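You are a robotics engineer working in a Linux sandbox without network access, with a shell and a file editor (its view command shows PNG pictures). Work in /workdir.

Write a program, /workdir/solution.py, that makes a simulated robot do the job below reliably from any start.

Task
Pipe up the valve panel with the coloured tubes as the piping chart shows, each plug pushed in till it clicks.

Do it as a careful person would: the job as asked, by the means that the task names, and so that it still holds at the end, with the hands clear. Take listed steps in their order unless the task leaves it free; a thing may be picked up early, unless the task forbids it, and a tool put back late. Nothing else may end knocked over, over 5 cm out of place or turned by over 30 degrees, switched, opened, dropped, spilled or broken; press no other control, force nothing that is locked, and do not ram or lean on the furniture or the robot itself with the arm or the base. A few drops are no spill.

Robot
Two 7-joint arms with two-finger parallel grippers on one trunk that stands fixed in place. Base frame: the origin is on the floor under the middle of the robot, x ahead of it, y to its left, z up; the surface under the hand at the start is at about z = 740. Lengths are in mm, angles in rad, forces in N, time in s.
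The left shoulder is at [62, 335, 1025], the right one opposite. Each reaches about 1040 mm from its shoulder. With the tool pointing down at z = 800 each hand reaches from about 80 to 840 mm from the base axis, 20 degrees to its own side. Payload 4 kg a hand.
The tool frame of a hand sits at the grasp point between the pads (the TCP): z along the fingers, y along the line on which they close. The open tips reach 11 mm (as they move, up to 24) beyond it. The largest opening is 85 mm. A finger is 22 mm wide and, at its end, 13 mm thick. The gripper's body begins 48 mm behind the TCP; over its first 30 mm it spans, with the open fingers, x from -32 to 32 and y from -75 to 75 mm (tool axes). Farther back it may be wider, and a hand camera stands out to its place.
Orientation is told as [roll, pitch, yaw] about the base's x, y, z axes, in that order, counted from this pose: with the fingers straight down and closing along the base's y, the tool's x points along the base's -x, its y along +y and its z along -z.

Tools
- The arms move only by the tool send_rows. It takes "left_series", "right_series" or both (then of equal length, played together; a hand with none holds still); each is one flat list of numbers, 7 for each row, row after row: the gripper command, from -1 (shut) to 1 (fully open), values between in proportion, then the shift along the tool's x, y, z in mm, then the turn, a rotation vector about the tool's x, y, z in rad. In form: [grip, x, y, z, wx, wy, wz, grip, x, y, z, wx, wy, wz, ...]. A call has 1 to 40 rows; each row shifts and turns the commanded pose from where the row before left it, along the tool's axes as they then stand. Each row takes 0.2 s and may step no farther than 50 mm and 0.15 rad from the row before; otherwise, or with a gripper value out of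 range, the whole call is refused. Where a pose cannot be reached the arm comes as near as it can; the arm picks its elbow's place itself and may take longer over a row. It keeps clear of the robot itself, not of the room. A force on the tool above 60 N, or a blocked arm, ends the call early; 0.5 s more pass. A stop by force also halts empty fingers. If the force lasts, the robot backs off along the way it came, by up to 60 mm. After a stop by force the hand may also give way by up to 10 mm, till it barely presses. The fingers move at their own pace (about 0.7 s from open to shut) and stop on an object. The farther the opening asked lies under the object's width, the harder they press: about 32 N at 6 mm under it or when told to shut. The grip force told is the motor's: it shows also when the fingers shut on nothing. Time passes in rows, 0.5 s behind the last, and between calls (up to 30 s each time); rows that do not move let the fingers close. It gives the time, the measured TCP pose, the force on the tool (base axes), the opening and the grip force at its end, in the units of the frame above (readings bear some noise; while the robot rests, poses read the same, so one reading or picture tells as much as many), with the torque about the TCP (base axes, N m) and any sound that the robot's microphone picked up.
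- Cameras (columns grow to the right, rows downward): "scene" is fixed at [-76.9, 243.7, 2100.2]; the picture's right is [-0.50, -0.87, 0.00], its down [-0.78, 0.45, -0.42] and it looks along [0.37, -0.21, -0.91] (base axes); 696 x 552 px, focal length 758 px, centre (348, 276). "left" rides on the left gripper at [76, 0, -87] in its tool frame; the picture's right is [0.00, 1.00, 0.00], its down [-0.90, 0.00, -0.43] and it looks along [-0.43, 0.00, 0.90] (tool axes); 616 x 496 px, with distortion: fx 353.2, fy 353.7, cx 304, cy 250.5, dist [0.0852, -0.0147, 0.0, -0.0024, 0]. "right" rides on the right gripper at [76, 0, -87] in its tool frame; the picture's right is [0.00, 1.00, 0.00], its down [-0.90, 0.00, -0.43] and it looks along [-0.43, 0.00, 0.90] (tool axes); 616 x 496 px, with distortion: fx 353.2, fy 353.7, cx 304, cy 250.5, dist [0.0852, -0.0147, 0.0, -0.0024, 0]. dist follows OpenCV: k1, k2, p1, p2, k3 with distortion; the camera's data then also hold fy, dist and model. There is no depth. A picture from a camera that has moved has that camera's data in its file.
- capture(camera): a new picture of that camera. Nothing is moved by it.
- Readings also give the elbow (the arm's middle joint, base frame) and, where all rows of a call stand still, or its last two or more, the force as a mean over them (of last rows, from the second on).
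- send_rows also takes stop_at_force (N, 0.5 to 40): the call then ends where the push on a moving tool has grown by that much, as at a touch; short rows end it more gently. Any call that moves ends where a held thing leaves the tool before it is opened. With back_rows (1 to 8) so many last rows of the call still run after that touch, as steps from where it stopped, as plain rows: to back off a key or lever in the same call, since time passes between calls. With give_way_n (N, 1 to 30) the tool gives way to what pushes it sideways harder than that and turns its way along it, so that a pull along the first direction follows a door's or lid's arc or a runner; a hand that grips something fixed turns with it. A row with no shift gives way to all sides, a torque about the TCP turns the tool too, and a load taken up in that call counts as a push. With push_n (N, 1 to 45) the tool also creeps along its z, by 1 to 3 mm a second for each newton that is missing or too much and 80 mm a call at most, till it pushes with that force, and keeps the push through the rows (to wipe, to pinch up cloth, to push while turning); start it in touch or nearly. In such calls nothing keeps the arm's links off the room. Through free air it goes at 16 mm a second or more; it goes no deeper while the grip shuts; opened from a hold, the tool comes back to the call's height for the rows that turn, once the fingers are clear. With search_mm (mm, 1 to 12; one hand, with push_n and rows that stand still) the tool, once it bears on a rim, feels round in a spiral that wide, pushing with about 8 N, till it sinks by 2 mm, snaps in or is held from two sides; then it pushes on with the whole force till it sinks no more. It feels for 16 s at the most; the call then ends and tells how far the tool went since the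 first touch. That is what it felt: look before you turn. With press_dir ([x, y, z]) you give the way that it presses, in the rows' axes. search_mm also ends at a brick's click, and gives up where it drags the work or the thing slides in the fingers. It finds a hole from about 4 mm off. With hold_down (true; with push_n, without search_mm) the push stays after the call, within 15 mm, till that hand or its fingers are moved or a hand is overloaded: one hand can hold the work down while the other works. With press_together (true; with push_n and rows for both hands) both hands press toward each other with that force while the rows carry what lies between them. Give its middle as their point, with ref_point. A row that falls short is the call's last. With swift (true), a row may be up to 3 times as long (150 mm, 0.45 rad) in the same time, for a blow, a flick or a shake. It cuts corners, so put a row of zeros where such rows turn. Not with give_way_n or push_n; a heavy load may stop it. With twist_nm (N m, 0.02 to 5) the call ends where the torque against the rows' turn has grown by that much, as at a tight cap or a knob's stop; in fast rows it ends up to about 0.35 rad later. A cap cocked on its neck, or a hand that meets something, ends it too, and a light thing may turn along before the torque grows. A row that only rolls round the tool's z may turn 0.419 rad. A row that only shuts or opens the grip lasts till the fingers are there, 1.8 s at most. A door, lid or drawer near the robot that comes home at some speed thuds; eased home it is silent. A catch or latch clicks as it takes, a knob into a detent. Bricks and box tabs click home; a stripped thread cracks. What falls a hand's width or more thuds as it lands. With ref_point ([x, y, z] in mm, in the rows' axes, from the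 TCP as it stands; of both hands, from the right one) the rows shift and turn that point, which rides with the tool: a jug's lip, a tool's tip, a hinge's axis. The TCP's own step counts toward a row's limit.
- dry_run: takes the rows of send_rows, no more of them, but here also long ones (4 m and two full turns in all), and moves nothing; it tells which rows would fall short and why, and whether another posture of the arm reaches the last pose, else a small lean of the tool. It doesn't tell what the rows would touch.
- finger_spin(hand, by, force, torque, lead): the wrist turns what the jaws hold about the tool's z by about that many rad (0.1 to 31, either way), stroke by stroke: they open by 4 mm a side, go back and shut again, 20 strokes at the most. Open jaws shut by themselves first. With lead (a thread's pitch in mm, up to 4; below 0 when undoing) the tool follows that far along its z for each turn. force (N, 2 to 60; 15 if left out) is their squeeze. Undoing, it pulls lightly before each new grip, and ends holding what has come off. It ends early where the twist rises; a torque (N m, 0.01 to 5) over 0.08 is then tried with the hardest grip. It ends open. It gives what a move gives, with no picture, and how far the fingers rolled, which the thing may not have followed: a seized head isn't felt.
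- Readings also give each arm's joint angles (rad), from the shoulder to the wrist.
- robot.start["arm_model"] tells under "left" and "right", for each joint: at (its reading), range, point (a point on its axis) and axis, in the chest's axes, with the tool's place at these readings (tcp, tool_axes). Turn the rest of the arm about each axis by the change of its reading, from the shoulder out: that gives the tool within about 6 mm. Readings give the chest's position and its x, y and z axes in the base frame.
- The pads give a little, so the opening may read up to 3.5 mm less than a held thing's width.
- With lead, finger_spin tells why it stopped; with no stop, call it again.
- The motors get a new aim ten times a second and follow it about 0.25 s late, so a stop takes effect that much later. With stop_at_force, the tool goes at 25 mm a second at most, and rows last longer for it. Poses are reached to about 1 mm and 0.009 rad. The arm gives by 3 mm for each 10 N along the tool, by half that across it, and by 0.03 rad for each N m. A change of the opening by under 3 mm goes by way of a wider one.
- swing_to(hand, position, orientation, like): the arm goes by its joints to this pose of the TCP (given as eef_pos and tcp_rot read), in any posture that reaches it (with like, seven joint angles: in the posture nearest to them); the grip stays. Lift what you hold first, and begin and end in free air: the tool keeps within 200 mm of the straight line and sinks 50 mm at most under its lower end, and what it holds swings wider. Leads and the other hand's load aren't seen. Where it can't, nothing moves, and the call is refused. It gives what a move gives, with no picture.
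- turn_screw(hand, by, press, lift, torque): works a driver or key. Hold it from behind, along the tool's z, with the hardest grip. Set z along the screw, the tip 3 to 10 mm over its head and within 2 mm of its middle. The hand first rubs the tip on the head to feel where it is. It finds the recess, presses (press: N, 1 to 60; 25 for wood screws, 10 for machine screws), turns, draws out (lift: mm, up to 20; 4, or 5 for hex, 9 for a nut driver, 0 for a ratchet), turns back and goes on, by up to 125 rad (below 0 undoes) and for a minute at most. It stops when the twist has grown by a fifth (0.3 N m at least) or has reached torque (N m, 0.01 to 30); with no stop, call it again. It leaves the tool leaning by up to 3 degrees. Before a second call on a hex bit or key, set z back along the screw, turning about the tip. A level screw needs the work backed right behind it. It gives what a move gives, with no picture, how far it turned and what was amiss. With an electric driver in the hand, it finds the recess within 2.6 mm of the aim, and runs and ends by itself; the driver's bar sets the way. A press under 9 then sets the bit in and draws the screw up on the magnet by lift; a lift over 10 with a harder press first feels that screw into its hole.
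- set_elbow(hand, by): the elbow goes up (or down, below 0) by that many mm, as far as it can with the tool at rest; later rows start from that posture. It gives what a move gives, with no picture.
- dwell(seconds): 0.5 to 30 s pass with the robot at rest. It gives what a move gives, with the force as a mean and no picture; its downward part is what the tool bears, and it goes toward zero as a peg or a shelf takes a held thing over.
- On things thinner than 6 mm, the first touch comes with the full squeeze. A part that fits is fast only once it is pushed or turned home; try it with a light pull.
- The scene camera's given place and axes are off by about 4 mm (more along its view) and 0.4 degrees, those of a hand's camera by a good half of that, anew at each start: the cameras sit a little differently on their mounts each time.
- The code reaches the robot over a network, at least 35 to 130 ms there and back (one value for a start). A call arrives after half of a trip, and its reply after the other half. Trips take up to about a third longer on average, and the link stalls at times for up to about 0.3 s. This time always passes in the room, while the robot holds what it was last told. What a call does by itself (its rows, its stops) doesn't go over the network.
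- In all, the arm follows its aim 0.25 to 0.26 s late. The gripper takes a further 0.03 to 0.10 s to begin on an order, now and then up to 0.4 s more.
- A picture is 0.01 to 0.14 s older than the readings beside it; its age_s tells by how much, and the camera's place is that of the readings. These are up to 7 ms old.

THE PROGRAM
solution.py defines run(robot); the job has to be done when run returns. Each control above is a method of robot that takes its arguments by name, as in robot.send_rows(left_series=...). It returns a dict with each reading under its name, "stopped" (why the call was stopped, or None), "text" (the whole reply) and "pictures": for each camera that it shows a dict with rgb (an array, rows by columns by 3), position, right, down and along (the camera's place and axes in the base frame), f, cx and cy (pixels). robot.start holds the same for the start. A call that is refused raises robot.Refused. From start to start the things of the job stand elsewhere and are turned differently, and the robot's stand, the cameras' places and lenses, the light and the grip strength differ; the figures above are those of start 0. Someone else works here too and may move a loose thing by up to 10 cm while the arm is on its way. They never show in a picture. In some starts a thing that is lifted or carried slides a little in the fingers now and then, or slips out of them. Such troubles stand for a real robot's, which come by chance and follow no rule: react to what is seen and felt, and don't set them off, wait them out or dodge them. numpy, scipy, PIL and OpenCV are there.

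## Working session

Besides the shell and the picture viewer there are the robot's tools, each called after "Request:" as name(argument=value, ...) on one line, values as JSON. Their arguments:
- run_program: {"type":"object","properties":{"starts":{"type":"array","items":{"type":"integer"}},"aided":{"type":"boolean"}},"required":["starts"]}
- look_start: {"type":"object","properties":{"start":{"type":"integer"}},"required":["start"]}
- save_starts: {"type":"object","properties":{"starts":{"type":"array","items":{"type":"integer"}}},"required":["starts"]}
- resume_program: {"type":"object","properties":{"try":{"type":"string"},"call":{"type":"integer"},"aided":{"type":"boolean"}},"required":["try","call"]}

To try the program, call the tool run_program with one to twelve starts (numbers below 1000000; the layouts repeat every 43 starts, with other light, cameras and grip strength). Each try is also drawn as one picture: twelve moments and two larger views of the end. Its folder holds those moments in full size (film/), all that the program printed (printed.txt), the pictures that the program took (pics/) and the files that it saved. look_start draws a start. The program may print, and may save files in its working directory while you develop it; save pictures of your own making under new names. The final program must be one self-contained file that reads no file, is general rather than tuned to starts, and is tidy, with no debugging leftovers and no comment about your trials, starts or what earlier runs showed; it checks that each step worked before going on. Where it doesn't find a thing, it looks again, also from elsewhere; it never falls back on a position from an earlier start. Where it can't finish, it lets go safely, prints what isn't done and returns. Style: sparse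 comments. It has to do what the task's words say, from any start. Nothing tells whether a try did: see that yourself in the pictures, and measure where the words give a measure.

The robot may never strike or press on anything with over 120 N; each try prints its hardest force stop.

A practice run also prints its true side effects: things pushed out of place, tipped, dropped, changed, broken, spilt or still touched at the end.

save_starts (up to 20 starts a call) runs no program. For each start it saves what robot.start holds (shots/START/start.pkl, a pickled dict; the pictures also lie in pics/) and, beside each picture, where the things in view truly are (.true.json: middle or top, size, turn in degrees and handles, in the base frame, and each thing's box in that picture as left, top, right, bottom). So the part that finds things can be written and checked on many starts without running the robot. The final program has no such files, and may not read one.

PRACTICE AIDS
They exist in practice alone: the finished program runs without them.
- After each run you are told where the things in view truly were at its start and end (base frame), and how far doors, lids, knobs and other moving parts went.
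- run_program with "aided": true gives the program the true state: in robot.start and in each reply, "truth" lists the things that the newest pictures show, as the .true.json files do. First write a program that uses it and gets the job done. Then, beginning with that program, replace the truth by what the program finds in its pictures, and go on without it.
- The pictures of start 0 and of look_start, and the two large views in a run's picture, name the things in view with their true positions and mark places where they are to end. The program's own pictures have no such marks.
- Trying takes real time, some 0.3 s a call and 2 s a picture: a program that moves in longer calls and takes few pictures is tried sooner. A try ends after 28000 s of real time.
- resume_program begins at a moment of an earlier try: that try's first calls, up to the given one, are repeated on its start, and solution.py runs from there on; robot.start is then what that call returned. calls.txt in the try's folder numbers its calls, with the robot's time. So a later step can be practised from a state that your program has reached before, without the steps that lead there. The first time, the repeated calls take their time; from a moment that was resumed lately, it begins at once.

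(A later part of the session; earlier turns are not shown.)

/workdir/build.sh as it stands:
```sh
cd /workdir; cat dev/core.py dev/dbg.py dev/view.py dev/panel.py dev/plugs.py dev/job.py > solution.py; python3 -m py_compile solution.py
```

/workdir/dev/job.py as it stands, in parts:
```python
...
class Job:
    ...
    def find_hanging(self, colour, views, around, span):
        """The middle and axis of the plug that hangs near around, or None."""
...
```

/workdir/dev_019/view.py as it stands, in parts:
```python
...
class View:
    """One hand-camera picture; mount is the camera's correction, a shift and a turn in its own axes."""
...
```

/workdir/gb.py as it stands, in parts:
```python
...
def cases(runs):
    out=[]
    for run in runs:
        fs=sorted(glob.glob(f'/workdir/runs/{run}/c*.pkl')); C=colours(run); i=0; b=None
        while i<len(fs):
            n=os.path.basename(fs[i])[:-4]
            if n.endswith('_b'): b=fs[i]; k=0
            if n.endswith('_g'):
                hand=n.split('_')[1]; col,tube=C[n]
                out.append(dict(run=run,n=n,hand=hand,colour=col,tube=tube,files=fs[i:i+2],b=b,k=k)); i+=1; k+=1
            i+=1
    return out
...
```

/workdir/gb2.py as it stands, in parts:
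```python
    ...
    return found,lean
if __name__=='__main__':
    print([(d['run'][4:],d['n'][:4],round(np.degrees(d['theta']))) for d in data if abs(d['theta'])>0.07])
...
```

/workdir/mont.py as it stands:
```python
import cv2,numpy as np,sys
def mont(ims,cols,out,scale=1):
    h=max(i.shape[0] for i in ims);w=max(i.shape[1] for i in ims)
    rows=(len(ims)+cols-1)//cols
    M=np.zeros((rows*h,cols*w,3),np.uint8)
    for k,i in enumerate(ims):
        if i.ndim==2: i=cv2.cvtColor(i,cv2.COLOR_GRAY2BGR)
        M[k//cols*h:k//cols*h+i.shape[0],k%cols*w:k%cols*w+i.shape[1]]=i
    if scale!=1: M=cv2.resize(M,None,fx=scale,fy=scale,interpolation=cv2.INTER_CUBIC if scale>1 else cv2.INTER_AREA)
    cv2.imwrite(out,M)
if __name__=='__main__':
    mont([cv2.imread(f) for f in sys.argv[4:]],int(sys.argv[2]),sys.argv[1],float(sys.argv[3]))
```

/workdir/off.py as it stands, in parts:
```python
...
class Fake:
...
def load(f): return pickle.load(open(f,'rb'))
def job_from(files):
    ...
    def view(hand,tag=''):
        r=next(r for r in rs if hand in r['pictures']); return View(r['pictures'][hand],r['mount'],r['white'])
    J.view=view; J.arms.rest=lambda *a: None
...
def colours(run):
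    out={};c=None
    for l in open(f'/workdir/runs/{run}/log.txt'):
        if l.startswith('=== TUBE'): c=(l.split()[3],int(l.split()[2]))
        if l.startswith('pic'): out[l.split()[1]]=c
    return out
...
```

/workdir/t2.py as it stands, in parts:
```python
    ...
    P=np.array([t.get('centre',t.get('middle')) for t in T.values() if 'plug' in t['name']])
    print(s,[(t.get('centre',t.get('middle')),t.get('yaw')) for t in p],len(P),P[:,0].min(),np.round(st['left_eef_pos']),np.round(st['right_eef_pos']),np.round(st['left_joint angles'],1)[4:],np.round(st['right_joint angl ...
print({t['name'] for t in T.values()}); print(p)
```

View /workdir/v/a.png

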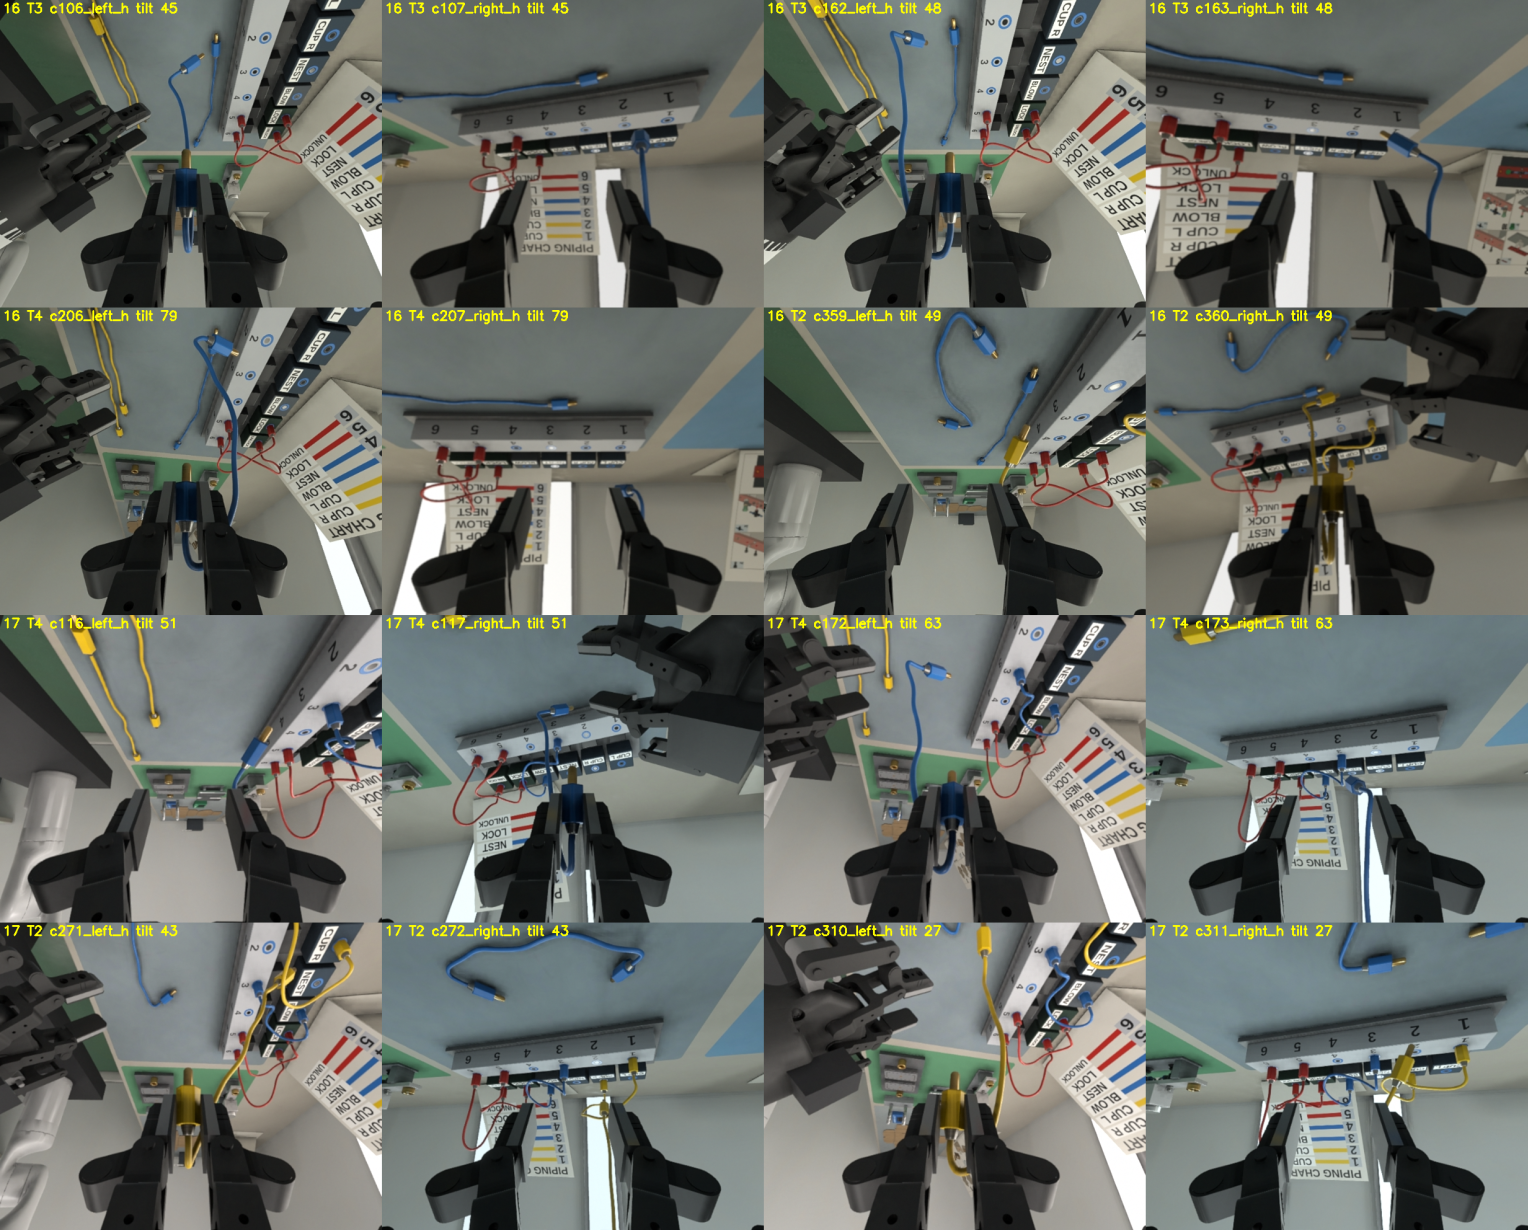

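```bash
cd /workdir && sh build.sh && cat > hb.py <<'EOF'
from off import *
def hcases(runs):
    out=[]
    for run in runs:
        fs=sorted(glob.glob(f'/workdir/runs/{run}/c*.pkl')); C=colours(run); last=None
        for i,f in enumerate(fs[:-1]):
            if not(f.endswith('left_h.pkl') and fs[i+1].endswith('right_h.pkl')): continue
            a,b=load(f),load(fs[i+1])
            if 'left' not in a['grip']: continue
            col=C[os.path.basename(f)[:-4]][0]; lp=np.array(a['state']['left_eef_pos'])
            def hang(r):
                T=[t for t in r['truth'] if t['name']==col+' plug' and 800<t['centre'][2]<lp[2]-100 and np.linalg.norm((t['centre']-lp)[:2])<200]
                return T[0] if T else None
            ta,tb=hang(a),hang(b)
            if not ta or not tb or np.linalg.norm(np.subtract(ta['centre'],tb['centre']))>1.5: continue
            key=(tuple(np.round(np.array(a['state']['right_eef_pos'])/5)),tuple(np.round(np.array(ta['centre'])/8)))
            if key==last: continue
            last=key
            out.append(dict(run=run,n=os.path.basename(f)[:4],colour=col,T=ta,ports=a['ports'],state=a['state'],pack=[(r['pictures'][h],r['mount'],r['white']) for r,h in((a,'left'),(b,'right'))]))
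    return out
if __name__=='__main__':
    D=hcases(['021_start15','021_start16','021_start17','020_start5','020_start14'])
    if 1: D=[d for d in D if not(d['run']=='021_start15' and d['n']>'c045' and d['T']['tilt']<15)]
    print(len(D),sorted(d['T']['tilt'] for d in D))
    pickle.dump(D,open('/tmp/hang.pkl','wb'))
EOF
python3 hb.py; cat > hb2.py <<'EOF'
from off import *
D=pickle.load(open('/tmp/hang.pkl','rb'))
def jb(d):
    J=Job(Fake(d['state'])); J.ports=d['ports']; v=J.ports[1,0]-J.ports[0,0]; J.yaw=np.arctan2(v[1],v[0]); J.arms.truth=[d['T']]; return J
if __name__=='__main__':
    rec=[]; S.log=lambda *a: rec.append(a)
    ok=0
    for d in D:
        J=jb(d); c=np.array(d['T']['centre']); r=J.find_hanging(d['colour'],[View(*x) for x in d['pack']],c+[8,-8,-5],(50,40))
        a=rec[-1]; e=np.linalg.norm(a[1]-c); good=e<4.5 and abs(a[3]-d['T']['tilt'])<10
        if r is None or not good: print(d['run'][-2:],d['n'],d['colour'],'true',d['T']['tilt'],'est',a[3],'err %.0f'%e,np.round(a[4],2),np.round(a[5],2),'REJ' if r is None else 'ACC')
        else: ok+=1
    print(ok,len(D))
EOF
python3 hb2.py
```

```text
99 [1, 1, 1, 1, 1, 1, 1, 1, 1, 1, 1, 1, 1, 1, 1, 1, 1, 1, 1, 2, 2, 2, 2, 2, 2, 2, 2, 2, 2, 2, 2, 2, 2, 2, 2, 2, 4, 6, 6, 27, 27, 27, 30, 30, 30, 33, 33, 34, 34, 42, 42, 43, 45, 45, 45, 45, 45, 48, 48, 48, 48, 48, 48, 48, 48, 48, 50, 53, 53, 53, 53, 53, 54, 54, 54, 54, 54, 63, 63, 63, 63, 63, 65, 65, 65, 65, 65, 74, 74, 74, 74, 74, 74, 75, 76, 79, 79, 79, 79]
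15 c640 yellow true 65 est 64 err 1 [0.95 0.37] [0.93 0.81] REJ
16 c098 blue true 45 est 51 err 1 [0.78 0.45] [0.48 0.  ] REJ
16 c109 blue true 45 est 47 err 1 [0.79 0.44] [0.49 0.  ] REJ
16 c122 blue true 45 est 48 err 2 [0.81 0.45] [0.5 0. ] REJ
16 c124 blue true 45 est 69 err 2 [0.77 0.08] [0.28 0.  ] REJ
16 c137 blue true 48 est 49 err 2 [0.77 0.7 ] [0.17 0.  ] REJ
16 c196 blue true 79 est 63 err 4 [0.76 0.24] [0. 0.] REJ
16 c209 blue true 79 est 61 err 4 [0.88 0.24] [0. 0.] REJ
16 c222 blue true 79 est 68 err 19 [0.52 0.08] [0. 0.] REJ
16 c235 blue true 79 est 64 err 3 [0.87 0.14] [0. 0.] REJ
16 c250 blue true 75 est 48 err 8 [0.78 0.51] [0.   0.36] REJ
16 c273 blue true 74 est 46 err 2 [0.71 0.71] [0.   0.74] ACC
16 c278 blue true 74 est 71 err 1 [0.85 0.55] [0.71 0.73] REJ
16 c289 blue true 74 est 71 err 1 [0.86 0.49] [0.6  0.74] REJ
16 c302 blue true 74 est 43 err 7 [0.73 0.59] [0.   0.12] REJ
16 c306 blue true 74 est 69 err 2 [0.85 0.5 ] [0.72 0.6 ] REJ
17 c040 red true 6 est 25 err 4 [0.7  0.89] [0.   0.36] ACC
17 c059 red true 33 est 48 err 7 [0.74 0.73] [0.   0.09] ACC
17 c162 blue true 63 est 59 err 23 [0.88 0.39] [0.34 0.  ] REJ
17 c194 blue true 63 est 62 err 1 [0.82 0.48] [0.42 0.05] REJ
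17 c207 blue true 63 est 64 err 1 [0.84 0.3 ] [0.54 0.  ] REJ
17 c261 yellow true 43 est 57 err 8 [0.57 0.62] [0.   0.26] REJ
17 c274 yellow true 42 est 26 err 11 [0.74 0.53] [0.82 0.82] REJ
17 c287 yellow true 42 est 22 err 11 [0.71 0.54] [0.81 0.79] REJ
t5 c057 blue true 1 est 27 err 3 [0.66 0.84] [0.   0.51] ACC
t5 c079 blue true 2 est 64 err 5 [0.54 0.32] [0. 0.] REJ
t5 c090 blue true 2 est 26 err 3 [0.65 0.84] [0.   0.52] ACC
t5 c110 yellow true 1 est 44 err 2 [0.66 0.66] [0.   0.67] ACC
t5 c141 yellow true 1 est 48 err 3 [0.65 0.62] [0.   0.64] ACC
70 99
```

```bash
cd /workdir; ls; ls dev; wc -l dev/*.py; cat build.sh; cat final.py
```

```text
__pycache__
build.sh
cam.py
dev
dev_018
dev_019
ed.py
ev.sh
final.py
gb.py
gb2.py
hb.py
hb2.py
hs.py
kin.py
lf.sh
lg.sh
lib0.py
mont.py
moved.py
off.py
pics
prof.py
runs
shots
show.py
solution.py
start0
t1.py
t10.py
t11.py
t12.py
t13.py
t14.py
t15.py
t16.py
t17.py
t2.py
t3.py
t4.py
t5.py
t6.py
t7.py
t8.py
t9.py
v
xs.py
core.py
dbg.py
e1.py
e2.py
inject.py
job.py
panel.py
plugs.py
view.py
  153 dev/core.py
   38 dev/dbg.py
   41 dev/e1.py
   26 dev/e2.py
   16 dev/inject.py
  606 dev/job.py
   83 dev/panel.py
  143 dev/plugs.py
   60 dev/view.py
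 1166 total
cd /workdir; cat dev/core.py dev/dbg.py dev/view.py dev/panel.py dev/plugs.py dev/job.py > solution.py; python3 -m py_compile solution.py
import re
src=''.join(open(f'/workdir/dev/{n}.py').read() for n in ('core','view','panel','plugs','job'))
src='\n'.join(l for l in src.split('\n') if not l.endswith('#D'))
src=src.replace("def view(self, hand, tag=''):","def view(self, hand):")
src=re.sub(r"(\.view\((?:\w+|'left'|'right')), '\w'\)",r"\1)",src)
open('/workdir/solution.py','w').write(src)
compile(src,'solution.py','exec')
assert not re.search(r"\b(log|cap|truly)\(",src)
```

```bash
cd /workdir; cat dev/core.py dev/dbg.py dev/view.py dev/panel.py
```

```text
import numpy as np
import cv2
from scipy import ndimage, optimize
from scipy.spatial.transform import Rotation

UP = np.array([0.0, 0.0, 1.0])
DOWNWARD = np.diag([-1.0, 1.0, -1.0])
SLANT = np.radians(45)
MID_YAW = {'left': np.radians(-205), 'right': np.radians(-120)}
OTHER = {'left': 'right', 'right': 'left'}


def unit(v):
    return np.asarray(v, float) / np.linalg.norm(v)


def wrap(angle):
    return (angle + np.pi) % (2 * np.pi) - np.pi


def rotation(vector):
    return Rotation.from_rotvec(vector).as_matrix()


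def rotvec(matrix):
    return Rotation.from_matrix(matrix).as_rotvec()


def heading(angle):
    return np.array([np.cos(angle), np.sin(angle), 0.0])


def leaning(yaw, tilt):
    """Tool axes; with tilt > 0 the fingers point toward yaw and the camera is underneath."""
    return rotation(UP * yaw) @ rotation([0, -tilt, 0]) @ DOWNWARD


def lean_of(axes, hand):
    """Yaw and tilt of tool axes, the yaw counted within the span that the hand's wrist can turn through."""
    yaw = np.arctan2(-axes[0, 1], axes[1, 1])
    return MID_YAW[hand] + wrap(yaw - MID_YAW[hand]), np.arctan2(axes[:, 2] @ heading(yaw), -axes[2, 2])


def sweep(hand, poses):
    """Key poses that lead from the first pose through the others, turning the way the wrist allows."""
    keys = []
    for (p0, axes0), (p1, axes1) in zip(poses, poses[1:]):
        a, b = np.array(lean_of(axes0, hand)), np.array(lean_of(axes1, hand))
        n = int(np.ceil(max(1, abs(b - a).max() / 0.5)))
        keys += [(p0 + (p1 - p0) * i / n, leaning(*(a + (b - a) * i / n))) for i in range(1, n)] + [(p1, axes1)]
    return keys


def aligned(axes, pin, direction):
    """The tool axes turned as little as possible so that pin (tool frame) points along direction."""
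    now = axes @ pin
    hinge = np.cross(now, direction)
    return rotation(hinge / max(np.linalg.norm(hinge), 1e-9) * np.arccos(np.clip(now @ direction, -1, 1))) @ axes


class Arms:
    def __init__(self, robot):
        self.robot = robot
        self.state = robot.start
        self.gap = {hand: self.opening(hand) for hand in OTHER}
        self.sounds = []

    def call(self, tool, **arguments):
        self.state = getattr(self.robot, tool)(**arguments)
        self.sounds += [line for line in self.state['text'].splitlines() if line.startswith('heard')]
        return self.state

    def heard(self, sound):
        """How often this sound has been heard so far."""
        return sum(line.count(sound) for line in self.sounds)

    def pose(self, hand):
        turn = Rotation.from_euler('xyz', self.state[hand + '_tcp_rot']).as_matrix()
        return np.array(self.state[hand + '_eef_pos']), turn @ DOWNWARD

    def opening(self, hand):
        return self.state[hand + '_opening']

    def force(self, hand):
        return np.array(self.state.get(hand + '_mean force', self.state[hand + '_wrist_force']))

    def row(self, hand, shift=(0, 0, 0), turn=(0, 0, 0)):
        return [float(v) for v in (min(1, self.gap[hand] / 42.5 - 1), *shift, *turn)]

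    def plan(self, paths, step, turn):
        """Rows that lead one hand or both through their poses in step, easing in and out."""
        legs = {}
        for hand, poses in paths.items():
            keys = [self.pose(hand)] + sweep(hand, [self.pose(hand)] + list(poses))
            cost = [max(np.linalg.norm(b[0] - a[0]) / step, np.linalg.norm(rotvec(a[1].T @ b[1])) / turn, 1e-3)
                    for a, b in zip(keys, keys[1:])]
            legs[hand] = keys, np.r_[0, np.cumsum(cost)]
        longest = max(marks[-1] for _, marks in legs.values())
        n = int(np.ceil(longest)) + (4 if longest > 1 else 0)
        pace = np.minimum(1, np.minimum(np.arange(n) + 0.5, n - 0.5 - np.arange(n)) / 4)
        series = {}
        for hand, (keys, marks) in legs.items():
            here, series[hand + '_series'] = keys[0], []
            for at in np.cumsum(pace) / pace.sum() * marks[-1]:
                i = min(np.searchsorted(marks, at), len(keys) - 1)
                f = (at - marks[i - 1]) / (marks[i] - marks[i - 1])
                (p0, a0), (p1, a1) = keys[i - 1], keys[i]
                p, axes = p0 + (p1 - p0) * f, a0 @ rotation(rotvec(a0.T @ a1) * f)
                series[hand + '_series'] += self.row(hand, here[1].T @ (p - here[0]), rotvec(here[1].T @ axes))
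                here = p, axes
        return series

    def can_reach(self, **paths):
        try:
            self.dry = self.robot.dry_run(**self.plan(paths, 90, 0.35))['text']  #D
            return 'every row is in reach' in self.dry  #D
            return 'every row is in reach' in self.robot.dry_run(**self.plan(paths, 90, 0.35))['text']
        except self.robot.Refused:
            self.dry = 'refused'  #D
            return False

    def move(self, step=36.0, **paths):
        """Move if the whole way is in reach; tell whether the hands have arrived."""
        if not self.can_reach(**paths):
            return False
        series = self.plan(paths, step, min(0.125, step / 220))
        for i in range(0, max(map(len, series.values())), 280):
            if self.call('send_rows', **{name: rows[i:i + 280] for name, rows in series.items()})['stopped']:
                return False
        return all(self.is_at(hand, *poses[-1]) for hand, poses in paths.items())

    def is_at(self, hand, p, axes):
        here = self.pose(hand)
        return np.linalg.norm(here[0] - p) < 10 and np.linalg.norm(rotvec(here[1].T @ axes)) < 0.06

    def nudge(self, hand, shift, rows=1, rest=0, **options):
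        step = self.pose(hand)[1].T @ np.asarray(shift, float) / rows
        return self.call('send_rows', **{hand + '_series': self.row(hand, step) * rows + self.row(hand) * rest}, **options)

    def set_gap(self, hand, gap):
        self.gap[hand] = gap
        self.call('send_rows', **{hand + '_series': self.row(hand)})

    def rest(self, seconds=0.5):
        self.call('dwell', seconds=seconds)

    def swing(self, hand, p, axes, like):
        angles = Rotation.from_matrix(axes @ DOWNWARD).as_euler('xyz')
        try:
            self.call('swing_to', hand=hand, position=p.tolist(), orientation=angles.tolist(), like=like)
        except self.robot.Refused:
            return False
        return self.is_at(hand, p, axes)


import pickle
LOG = open('log.txt', 'w')
def log(*a):
    print(*[np.round(x, 2).tolist() if isinstance(x, (np.ndarray, float)) else x for x in a], file=LOG, flush=True)
_call = Arms.call
def _logged(self, tool, **k):
    r = _call(self, tool, **k)
    self.ncall = getattr(self, 'ncall', 0) + 1
    hands = [h for h in ('left', 'right') if h + '_series' in k or k.get('hand') == h] or ['left', 'right']
    extra = [l for l in r['text'].splitlines() if not l.startswith(('left', 'right', 'chest', 'clock'))]
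    if r['stopped'] and 'as much as was asked' not in r['stopped']: log('STOP t%.0f' % r['clock'], r['stopped'][:160])
    if 'heard' in r['text'] and 'snap' not in r['text']: log('SOUND t%.0f' % r['clock'], *[l for l in extra if 'heard' in l])
    if tool == 'dwell': hands = hands[:1]
    for h in hands:
        log('  t%.1f' % r['clock'], h[0], r[h + '_eef_pos'], np.degrees(lean_of(self.pose(h)[1], h)).round().astype(int).tolist(),
            'F', r.get(h + '_mean force', r[h + '_wrist_force']), 'o', r[h + '_opening'], 'q', np.round(r[h + '_joint angles'], 1).tolist(), 'ez', round(r[h + '_elbow'][2]), *extra)
    return r
Arms.call = _logged
_reach = Arms.can_reach
def _lreach(self, **paths):
    ok = _reach(self, **paths)
    if not ok: log('NOREACH', *[x for h, p in paths.items() for x in (h, p[-1][0].round(), np.degrees(lean_of(p[-1][1], h)).round())], self.dry[:150])
    return ok
Arms.can_reach = _lreach
NPIC = [0]
def cap(A, c, tag='', **extra):
    r = A.robot.capture(camera=c); NPIC[0] += 1
    name = f'c{NPIC[0]:03d}_{c}_{tag}'
    pickle.dump(dict(r, state={k: v for k, v in A.state.items() if k not in ('pictures', 'truth')}, **extra), open(name + '.pkl', 'wb'))
    log('pic', name); A.truth = r.get('truth', [])
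    return r
def truly(A, p):
    T = [t for t in A.truth if 'plug' in t['name']]
    if not T: return ''
    t = min(T, key=lambda t: np.linalg.norm(t['centre'] - p))
    return 'TRUE %s tilt %s' % (np.round(t['centre'] - p, 1).tolist(), t.get('tilt'))


FINGER_ROW = 275


class View:
    """One hand-camera picture; mount is the camera's correction, a shift and a turn in its own axes."""

    def __init__(self, picture, mount=np.zeros(6), white=np.ones(3)):
        self.rgb = (picture['rgb'] / white).astype(np.float32)
        u, _, v = np.linalg.svd(np.column_stack([picture['right'], picture['down'], picture['along']]))
        self.given = np.array(picture['position'], float), u @ v
        self.focal = np.array([picture['f'], picture.get('fy', picture['f'])])
        self.centre = np.array([picture['cx'], picture['cy']], float)
        self.lens = np.array(picture.get('dist', np.zeros(5)), float)
        self.remount(mount)

    def remount(self, mount):
        self.eye = self.given[0] + self.given[1] @ mount[:3]
        self.axes = self.given[1] @ rotation(mount[3:])

    def project(self, points):
        c = (points - self.eye) @ self.axes
        depth = np.maximum(c[..., 2], 1e-3)
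        x, y = np.clip(c[..., 0] / depth, -1.5, 1.5), np.clip(c[..., 1] / depth, -1.5, 1.5)
        k1, k2, p1, p2, k3 = self.lens
        r = x * x + y * y
        g = 1 + r * (k1 + r * (k2 + r * k3))
        bent = np.stack([x * g + 2 * p1 * x * y + p2 * (r + 2 * x * x), y * g + p1 * (r + 2 * y * y) + 2 * p2 * x * y], -1)
        return bent * self.focal + self.centre

    def sample(self, image, points, outside=0.0):
        """The image's values where the points project."""
        pixels = self.project(points)
        return ndimage.map_coordinates(image, [pixels[..., 1], pixels[..., 0]], order=1, cval=outside)

    def rays(self, pixels):
        x = cv2.undistortPoints(((pixels - self.centre) / self.focal).reshape(-1, 1, 2), np.eye(3), self.lens)[:, 0]
        d = np.c_[x, np.ones(len(x))] @ self.axes.T
        return d / np.linalg.norm(d, axis=1)[:, None]

    def likeness(self, colour):
        """Per pixel, from 0 to 1, how well it matches a tube colour or the pins' brass."""
        r, g, b = np.moveaxis(self.rgb, 2, 0)
        value, low, high = {
            'red': lambda: ((r - np.maximum(g, b)) / (r + 20), 0.22, 0.42),
            'blue': lambda: (np.minimum(b - r, 2.5 * (b - g)) / (b + 20), 0.33, 0.48),
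            'yellow': lambda: (np.minimum(g - b, 2 * (r - b)) / (r + 20), 0.2, 0.42),
            'brass': lambda: (np.minimum(r - b, 1.6 * (g - b)) / (r + 20), 0.16, 0.34),
        }[colour]()
        return np.clip((value - low) / (high - low), 0, 1)

    def blueness(self):
        r, g, b = np.moveaxis(self.rgb, 2, 0)
        return (b - r) / (r + g + b + 60)


def plane(x0, x1, y0, y1, z, step=1.0):
    x, y = np.meshgrid(np.arange(x0, x1, step), np.arange(y0, y1, step), indexing='ij')
    return np.stack([x, y, np.full_like(x, z)], -1)


TABLE_Z = 740.0
PANEL_HEIGHT, PORT_PITCH, ROW_GAP = 46.0, 56.0, 92.0


def port_grid(x, y, yaw):
    """Ports as [row, column]: front row first, columns from the robot's left."""
    back, right = heading(yaw), heading(yaw - np.pi / 2)
    return (np.array([x, y, TABLE_Z + PANEL_HEIGHT]) + (np.arange(2) - 0.5)[:, None, None] * ROW_GAP * back
            + (np.arange(6) - 2.5)[:, None] * PORT_PITCH * right)


def ring_response(view, grid, step):
    """How much each point of a level grid looks like the middle of a port's blue ring."""
    k = np.arange(-int(12 / step), int(12 / step) + 1) * step
    r = np.hypot(*np.meshgrid(k, k))
    ring, inner, outer = (np.clip((half - abs(r - mid)) / step + 0.5, 0, 1) for mid, half in ((7, 1.3), (0, 4.5), (10.8, 1.2)))
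    blue = view.sample(view.blueness(), grid).astype(np.float32)
    ring, inner, outer = (cv2.filter2D(blue, -1, (m / m.sum()).astype(np.float32)) for m in (ring, inner, outer))
    return ring - np.maximum(outer, (inner + outer) / 2)


def find_panel(views):
    grid = plane(350, 850, -450, 450, TABLE_Z + PANEL_HEIGHT)
    response = np.max([ndimage.maximum_filter(ring_response(v, grid, 1.0), 5) for v in views], 0)
    smooth = ndimage.gaussian_filter(response, 2)
    peaks = grid[(smooth == ndimage.maximum_filter(smooth, 15)) & (response > 0.03)]
    best, found = 0, None
    for yaw in np.radians(np.arange(-40, 40.1, 0.5)):
        layout = port_grid(0, 0, yaw).reshape(12, 3)[:, :2]
        middles = (peaks[:, None, :2] - layout).reshape(-1, 2)
        cells = middles[:, None] + layout - grid[0, 0, :2]
        score = ndimage.map_coordinates(np.minimum(smooth, 0.08), [cells[..., 0], cells[..., 1]], order=1).sum(1)
        if len(score) and score.max() > best:
            best, found = score.max(), np.r_[middles[score.argmax()], yaw]
    if found is None:
        return None
    seen = [any(find_ring(view, port, 12) is not None for view in views) for port in port_grid(*found).reshape(12, 3)]
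    return found if sum(seen) >= 11 else None


def find_ring(view, port, reach=7.0):
    """Where the ring near a port appears, as a point at the port's height; None if it is not seen."""
    step, half = 0.5, reach + 13
    grid = plane(port[0] - half, port[0] + half, port[1] - half, port[1] + half, port[2], step)
    response = ring_response(view, grid, step)
    response[np.linalg.norm(grid - port, axis=2) > reach] = 0
    weight = np.maximum(0, response - 0.8 * response.max())
    seen = (grid * weight[..., None]).sum((0, 1)) / max(weight.sum(), 1e-9)
    return seen if response.max() > 0.035 and np.linalg.norm(seen - port) < reach - 1 else None


def fit_panel(views, rough):
    """Fit the port grid and both cameras' mounts to the rings seen; views maps hand to pictures."""
    ports = port_grid(*rough).reshape(12, 3)
    sightings = []
    for k, hand in enumerate(views):
        for view in views[hand]:
            rings = {i: find_ring(view, port, 12) for i, port in enumerate(ports)}
            rings = {i: view.project(ring) for i, ring in rings.items() if ring is not None}
            if rings:
                sightings.append((k, view, list(rings), np.array(list(rings.values()))))
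    mount_error, reading_error = np.repeat([2.0, 0.004], 3), np.repeat([0.7, 0.002], 3)
    spread = np.r_[50, 50, 1, np.tile(mount_error, 2), np.tile(reading_error, len(sightings))]

    def misfit(x):
        grid, errors, offsets = port_grid(*(rough + x[:3])).reshape(12, 3), [x / spread], x[3:].reshape(-1, 6)
        for i, (k, view, which, pixels) in enumerate(sightings):
            view.remount(offsets[k] + offsets[2 + i])
            errors.append(np.arcsinh((view.project(grid[which]) - pixels) / 0.5).ravel())
        return np.concatenate(errors)

    x = optimize.least_squares(misfit, np.zeros(len(spread)), x_scale=spread).x
    return rough + x[:3], dict(zip(views, x[3:15].reshape(2, 6)))


def white_of(views, ports):
    """A camera's colour cast, from the grey front block between the ports."""
    between = (ports[0, 1:] + ports[0, :-1]) / 2
    greys = np.vstack([np.stack([v.sample(v.rgb[..., k], between) for k in range(3)], -1) for v in views])
    grey = np.median(greys[greys.sum(1) > 0.6 * greys.sum(1).max()], 0)
    return grey / grey.mean()
```

```bash
cd /workdir; cat dev/plugs.py
```

```text
# A plug along its axis, from its middle toward the pin's tip.
BODY_BACK, BODY_FRONT, PIN_TIP = -14.5, 7.5, 20.5
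BODY_RADIUS, PIN_RADIUS, COLLAR_RADIUS = 7.1, 3.0, 4.2
LYING_Z = TABLE_Z + 6.5
COLOURS = ('red', 'blue', 'yellow')


class TableMap:
    """The tubes' colours as they lie on the table, merged from some views."""

    def __init__(self, views, x0, x1, y0, y1):
        self.views, self.grid = views, plane(x0, x1, y0, y1, LYING_Z)
        rating = []
        for view in views:
            sight = np.ones(view.rgb.shape[:2], np.float32)
            sight[FINGER_ROW:] = 0.01
            down = (view.eye[2] - LYING_Z) / np.linalg.norm(self.grid - view.eye, axis=2)
            rating.append(view.sample(cv2.erode(sight, np.ones((9, 9)), borderValue=0), self.grid) * down)
        choice = np.argmax(rating, 0)
        self.layers = {c: np.choose(choice, [v.sample(v.likeness(c), self.grid) for v in views]) for c in COLOURS + ('brass',)}
        self.layers['anything'] = np.max(list(self.layers.values()), 0)
        disc = cv2.getStructuringElement(cv2.MORPH_ELLIPSE, (11, 11))
        self.layers['plugs'] = cv2.morphologyEx(self.layers['anything'], cv2.MORPH_OPEN, disc)

    def at(self, layer, middle, yaw, along, across):
        """Values on a patch laid out from plugs' middles, along and across their axes."""
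        s, w = (v.ravel() for v in np.meshgrid(along, across))
        c, n = np.cos(yaw)[..., None], np.sin(yaw)[..., None]
        x = (middle[..., 0] - self.grid[0, 0, 0])[..., None] + s * c - w * n
        y = (middle[..., 1] - self.grid[0, 0, 1])[..., None] + s * n + w * c
        return ndimage.map_coordinates(layer, [x, y], order=1)

    def plugs(self, colour):
        """(middle, yaw of the pin, score) of each lying plug of this colour."""
        paint, brass = self.layers[colour], self.layers['brass']
        thick = ndimage.gaussian_filter(paint, 4)
        peaks = (thick == ndimage.maximum_filter(thick, 7)) & (thick > 0.6)
        yaw = np.radians(np.arange(0, 360, 4.0))[:, None]
        found = []
        for peak in self.grid[peaks][np.argsort(-thick[peaks])][:40]:
            near = peak + plane(-4, 5, -4, 5, 0, 1.0).reshape(-1, 3)
            middle = near + 3.5 * np.stack([np.cos(yaw), np.sin(yaw), 0 * yaw], -1)

            def mean(layer, along, across):
                return self.at(layer, middle, yaw, along, across).mean(-1)

            body = mean(paint, np.linspace(-13, 6, 6), [-5.5, -2, 2, 5.5])
            score = (body - 0.4 * mean(paint, np.linspace(-13, 6, 4), [-9.5, 9.5])
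                     - 0.4 * mean(paint, [-17, 10.5], [-6.5, 6.5]) - 0.3 * mean(paint, [-18.5, -17], [-1, 1])
                     + 0.4 * mean(brass, [10, 13, 16, 18], [-1, 1]) + 0.3 * mean(paint, [-23, -26, -29, -32], [0])
                     - 0.15 * mean(paint, [25, 29, 33], [0]))
            i, j = np.unravel_index(score.argmax(), score.shape)
            if score[i, j] > 0.85 and body[i, j] > 0.7:
                found.append((middle[i, j], yaw[i, 0], score[i, j]))
        found.sort(key=lambda plug: -plug[2])
        return [a for i, a in enumerate(found) if all(np.linalg.norm(a[0] - b[0]) > 12 for b in found[:i])]

    def strands(self, colour):
        """(point, yaw) along the lying tubes of this colour."""
        paint = self.layers[colour]
        points = self.grid[::2, ::2][paint[::2, ::2] > 0.6]
        if not len(points):
            return []
        yaw = np.radians(np.arange(0, 180, 7.5))[:, None]
        along = np.arange(-18, 19, 4)
        score = self.at(paint, points, yaw, along, [0]).mean(-1) - self.at(paint, points, yaw, along, [-5, 5]).mean(-1)
        return [(p, yaw[i, 0]) for p, i, best in zip(points, score.argmax(0), score.max(0)) if best > 0.6]

    def burden(self, colour, middle, yaw):
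        """How much other tubes touch or cross the tube behind this plug, counting more near the plug."""
        point, course, total = middle - 20 * heading(yaw), yaw + np.pi, 0
        turns = np.linspace(-0.45, 0.45, 13)
        for weight in np.linspace(1, 0.1, 22):
            fit = self.at(self.layers[colour], point, course + turns, np.arange(3, 22, 2), [0]).mean(-1) - 0.3 * abs(turns)
            course += turns[fit.argmax()]
            point = point + 8 * heading(course)
            total += weight * self.cover('anything', point, course, [-2, 2], np.array([5.5, 7.5]))
        return total

    def cover(self, layer, middle, yaw, along, across):
        """How much of two patches, one on each side of a line, is covered."""
        return self.at(self.layers[layer], middle, np.array(yaw), along, np.r_[-across, across]).mean()


class PlugSight:
    """The pixels of one view around a plug, to be matched with its outline."""

    def __init__(self, view, colour, middle, axis, margin, hidden=None, before=None, weights=(1, 1)):
        ends = view.project(middle + np.outer([BODY_BACK, PIN_TIP], axis))
        self.pixel = np.linalg.norm(middle - view.eye) / view.focal[0]
        reach = (BODY_RADIUS + margin) / self.pixel
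        low = np.maximum(ends.min(0) - reach, 0).astype(int)
        high = np.minimum(ends.max(0) + reach, view.rgb.shape[1::-1]).astype(int)
        stride = 2 if self.pixel < 0.4 else 1
        pixels = np.mgrid[low[0]:max(high[0], low[0]):stride, low[1]:max(high[1], low[1]):stride].reshape(2, -1).T
        self.eye, self.rays = view.eye, view.rays(pixels) if len(pixels) else np.zeros((0, 3))
        keep = np.ones(len(pixels), bool) if hidden is None else ~hidden(self.eye, self.rays)
        if before is not None:
            clutter = cv2.dilate(np.maximum(before.likeness(colour), before.likeness('brass')), np.ones((3, 3)))
            keep &= clutter[pixels[:, 1], pixels[:, 0]] < 0.3
        self.rays, (u, v) = self.rays[keep], pixels[keep].T
        self.weights, self.alike = weights, 0.5 * (colour == 'yellow')
        self.paint = view.likeness(colour)[v, u]
        self.brass = cv2.morphologyEx(view.likeness('brass'), cv2.MORPH_CLOSE, np.ones((3, 3)))[v, u]

    def outline(self, middle, axis, blur):
        """Per pixel, how much of the coloured body and of the pin shows."""
        normal = np.cross(self.rays, axis)
        cos = np.maximum(np.linalg.norm(normal, axis=1), 0.05)
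        sin, offset = self.rays @ axis, self.eye - middle
        across = abs(normal @ offset) / cos
        along = (offset @ axis - sin * (self.rays @ offset)) / cos ** 2

        def cylinder(radius, start, end):
            cap = np.sqrt(np.maximum(radius ** 2 - across ** 2, 0)) * abs(sin)
            return np.minimum(radius - across, np.minimum(along - start, end - along) * cos + cap)

        tip = PIN_RADIUS - np.hypot(across, (along - np.clip(along, BODY_FRONT, PIN_TIP - PIN_RADIUS)) * cos)
        body, collar, pin = (0.5 + 0.5 * np.tanh(d / max(blur, self.pixel)) for d in (
            cylinder(BODY_RADIUS, BODY_BACK, BODY_FRONT), cylinder(COLLAR_RADIUS, -PIN_TIP, BODY_BACK), tip))
        return (body * (1 - collar), pin * (1 - body)) if offset @ axis < 0 else (body * (1 - pin), pin)

    def misfit(self, middle, axis, blur):
        body, pin = self.outline(middle, axis, blur)
        return np.r_[self.weights[0] * (self.paint - body - self.alike * pin),
                     self.weights[1] * (self.brass - pin - (self.alike > 0) * body)]

    def match(self, middle, axis):
        """Shares of the body's and the pin's outline that show the right colour."""
        body, pin = self.outline(middle, axis, 0)
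        return [seen @ share / (share.sum() + 5) for seen, share in ((self.paint, body), (self.brass, pin))]


def fit_plug(sights, place, spread, start=None):
    """Fit place(x) -> (middle, axis) to the sights, and tell the misfit; x is expected to stray from 0 by spread."""
    x = np.zeros(len(spread)) if start is None else np.array(start, float)
    for blur in (2.5, 1.2, 0.5):
        fit = optimize.least_squares(lambda x: np.concatenate([s.misfit(*place(x), blur) for s in sights] + [x / spread]),
                                     x, x_scale=spread, max_nfev=25, ftol=1e-4)
        x = fit.x
    return (*place(x), fit.cost)
```

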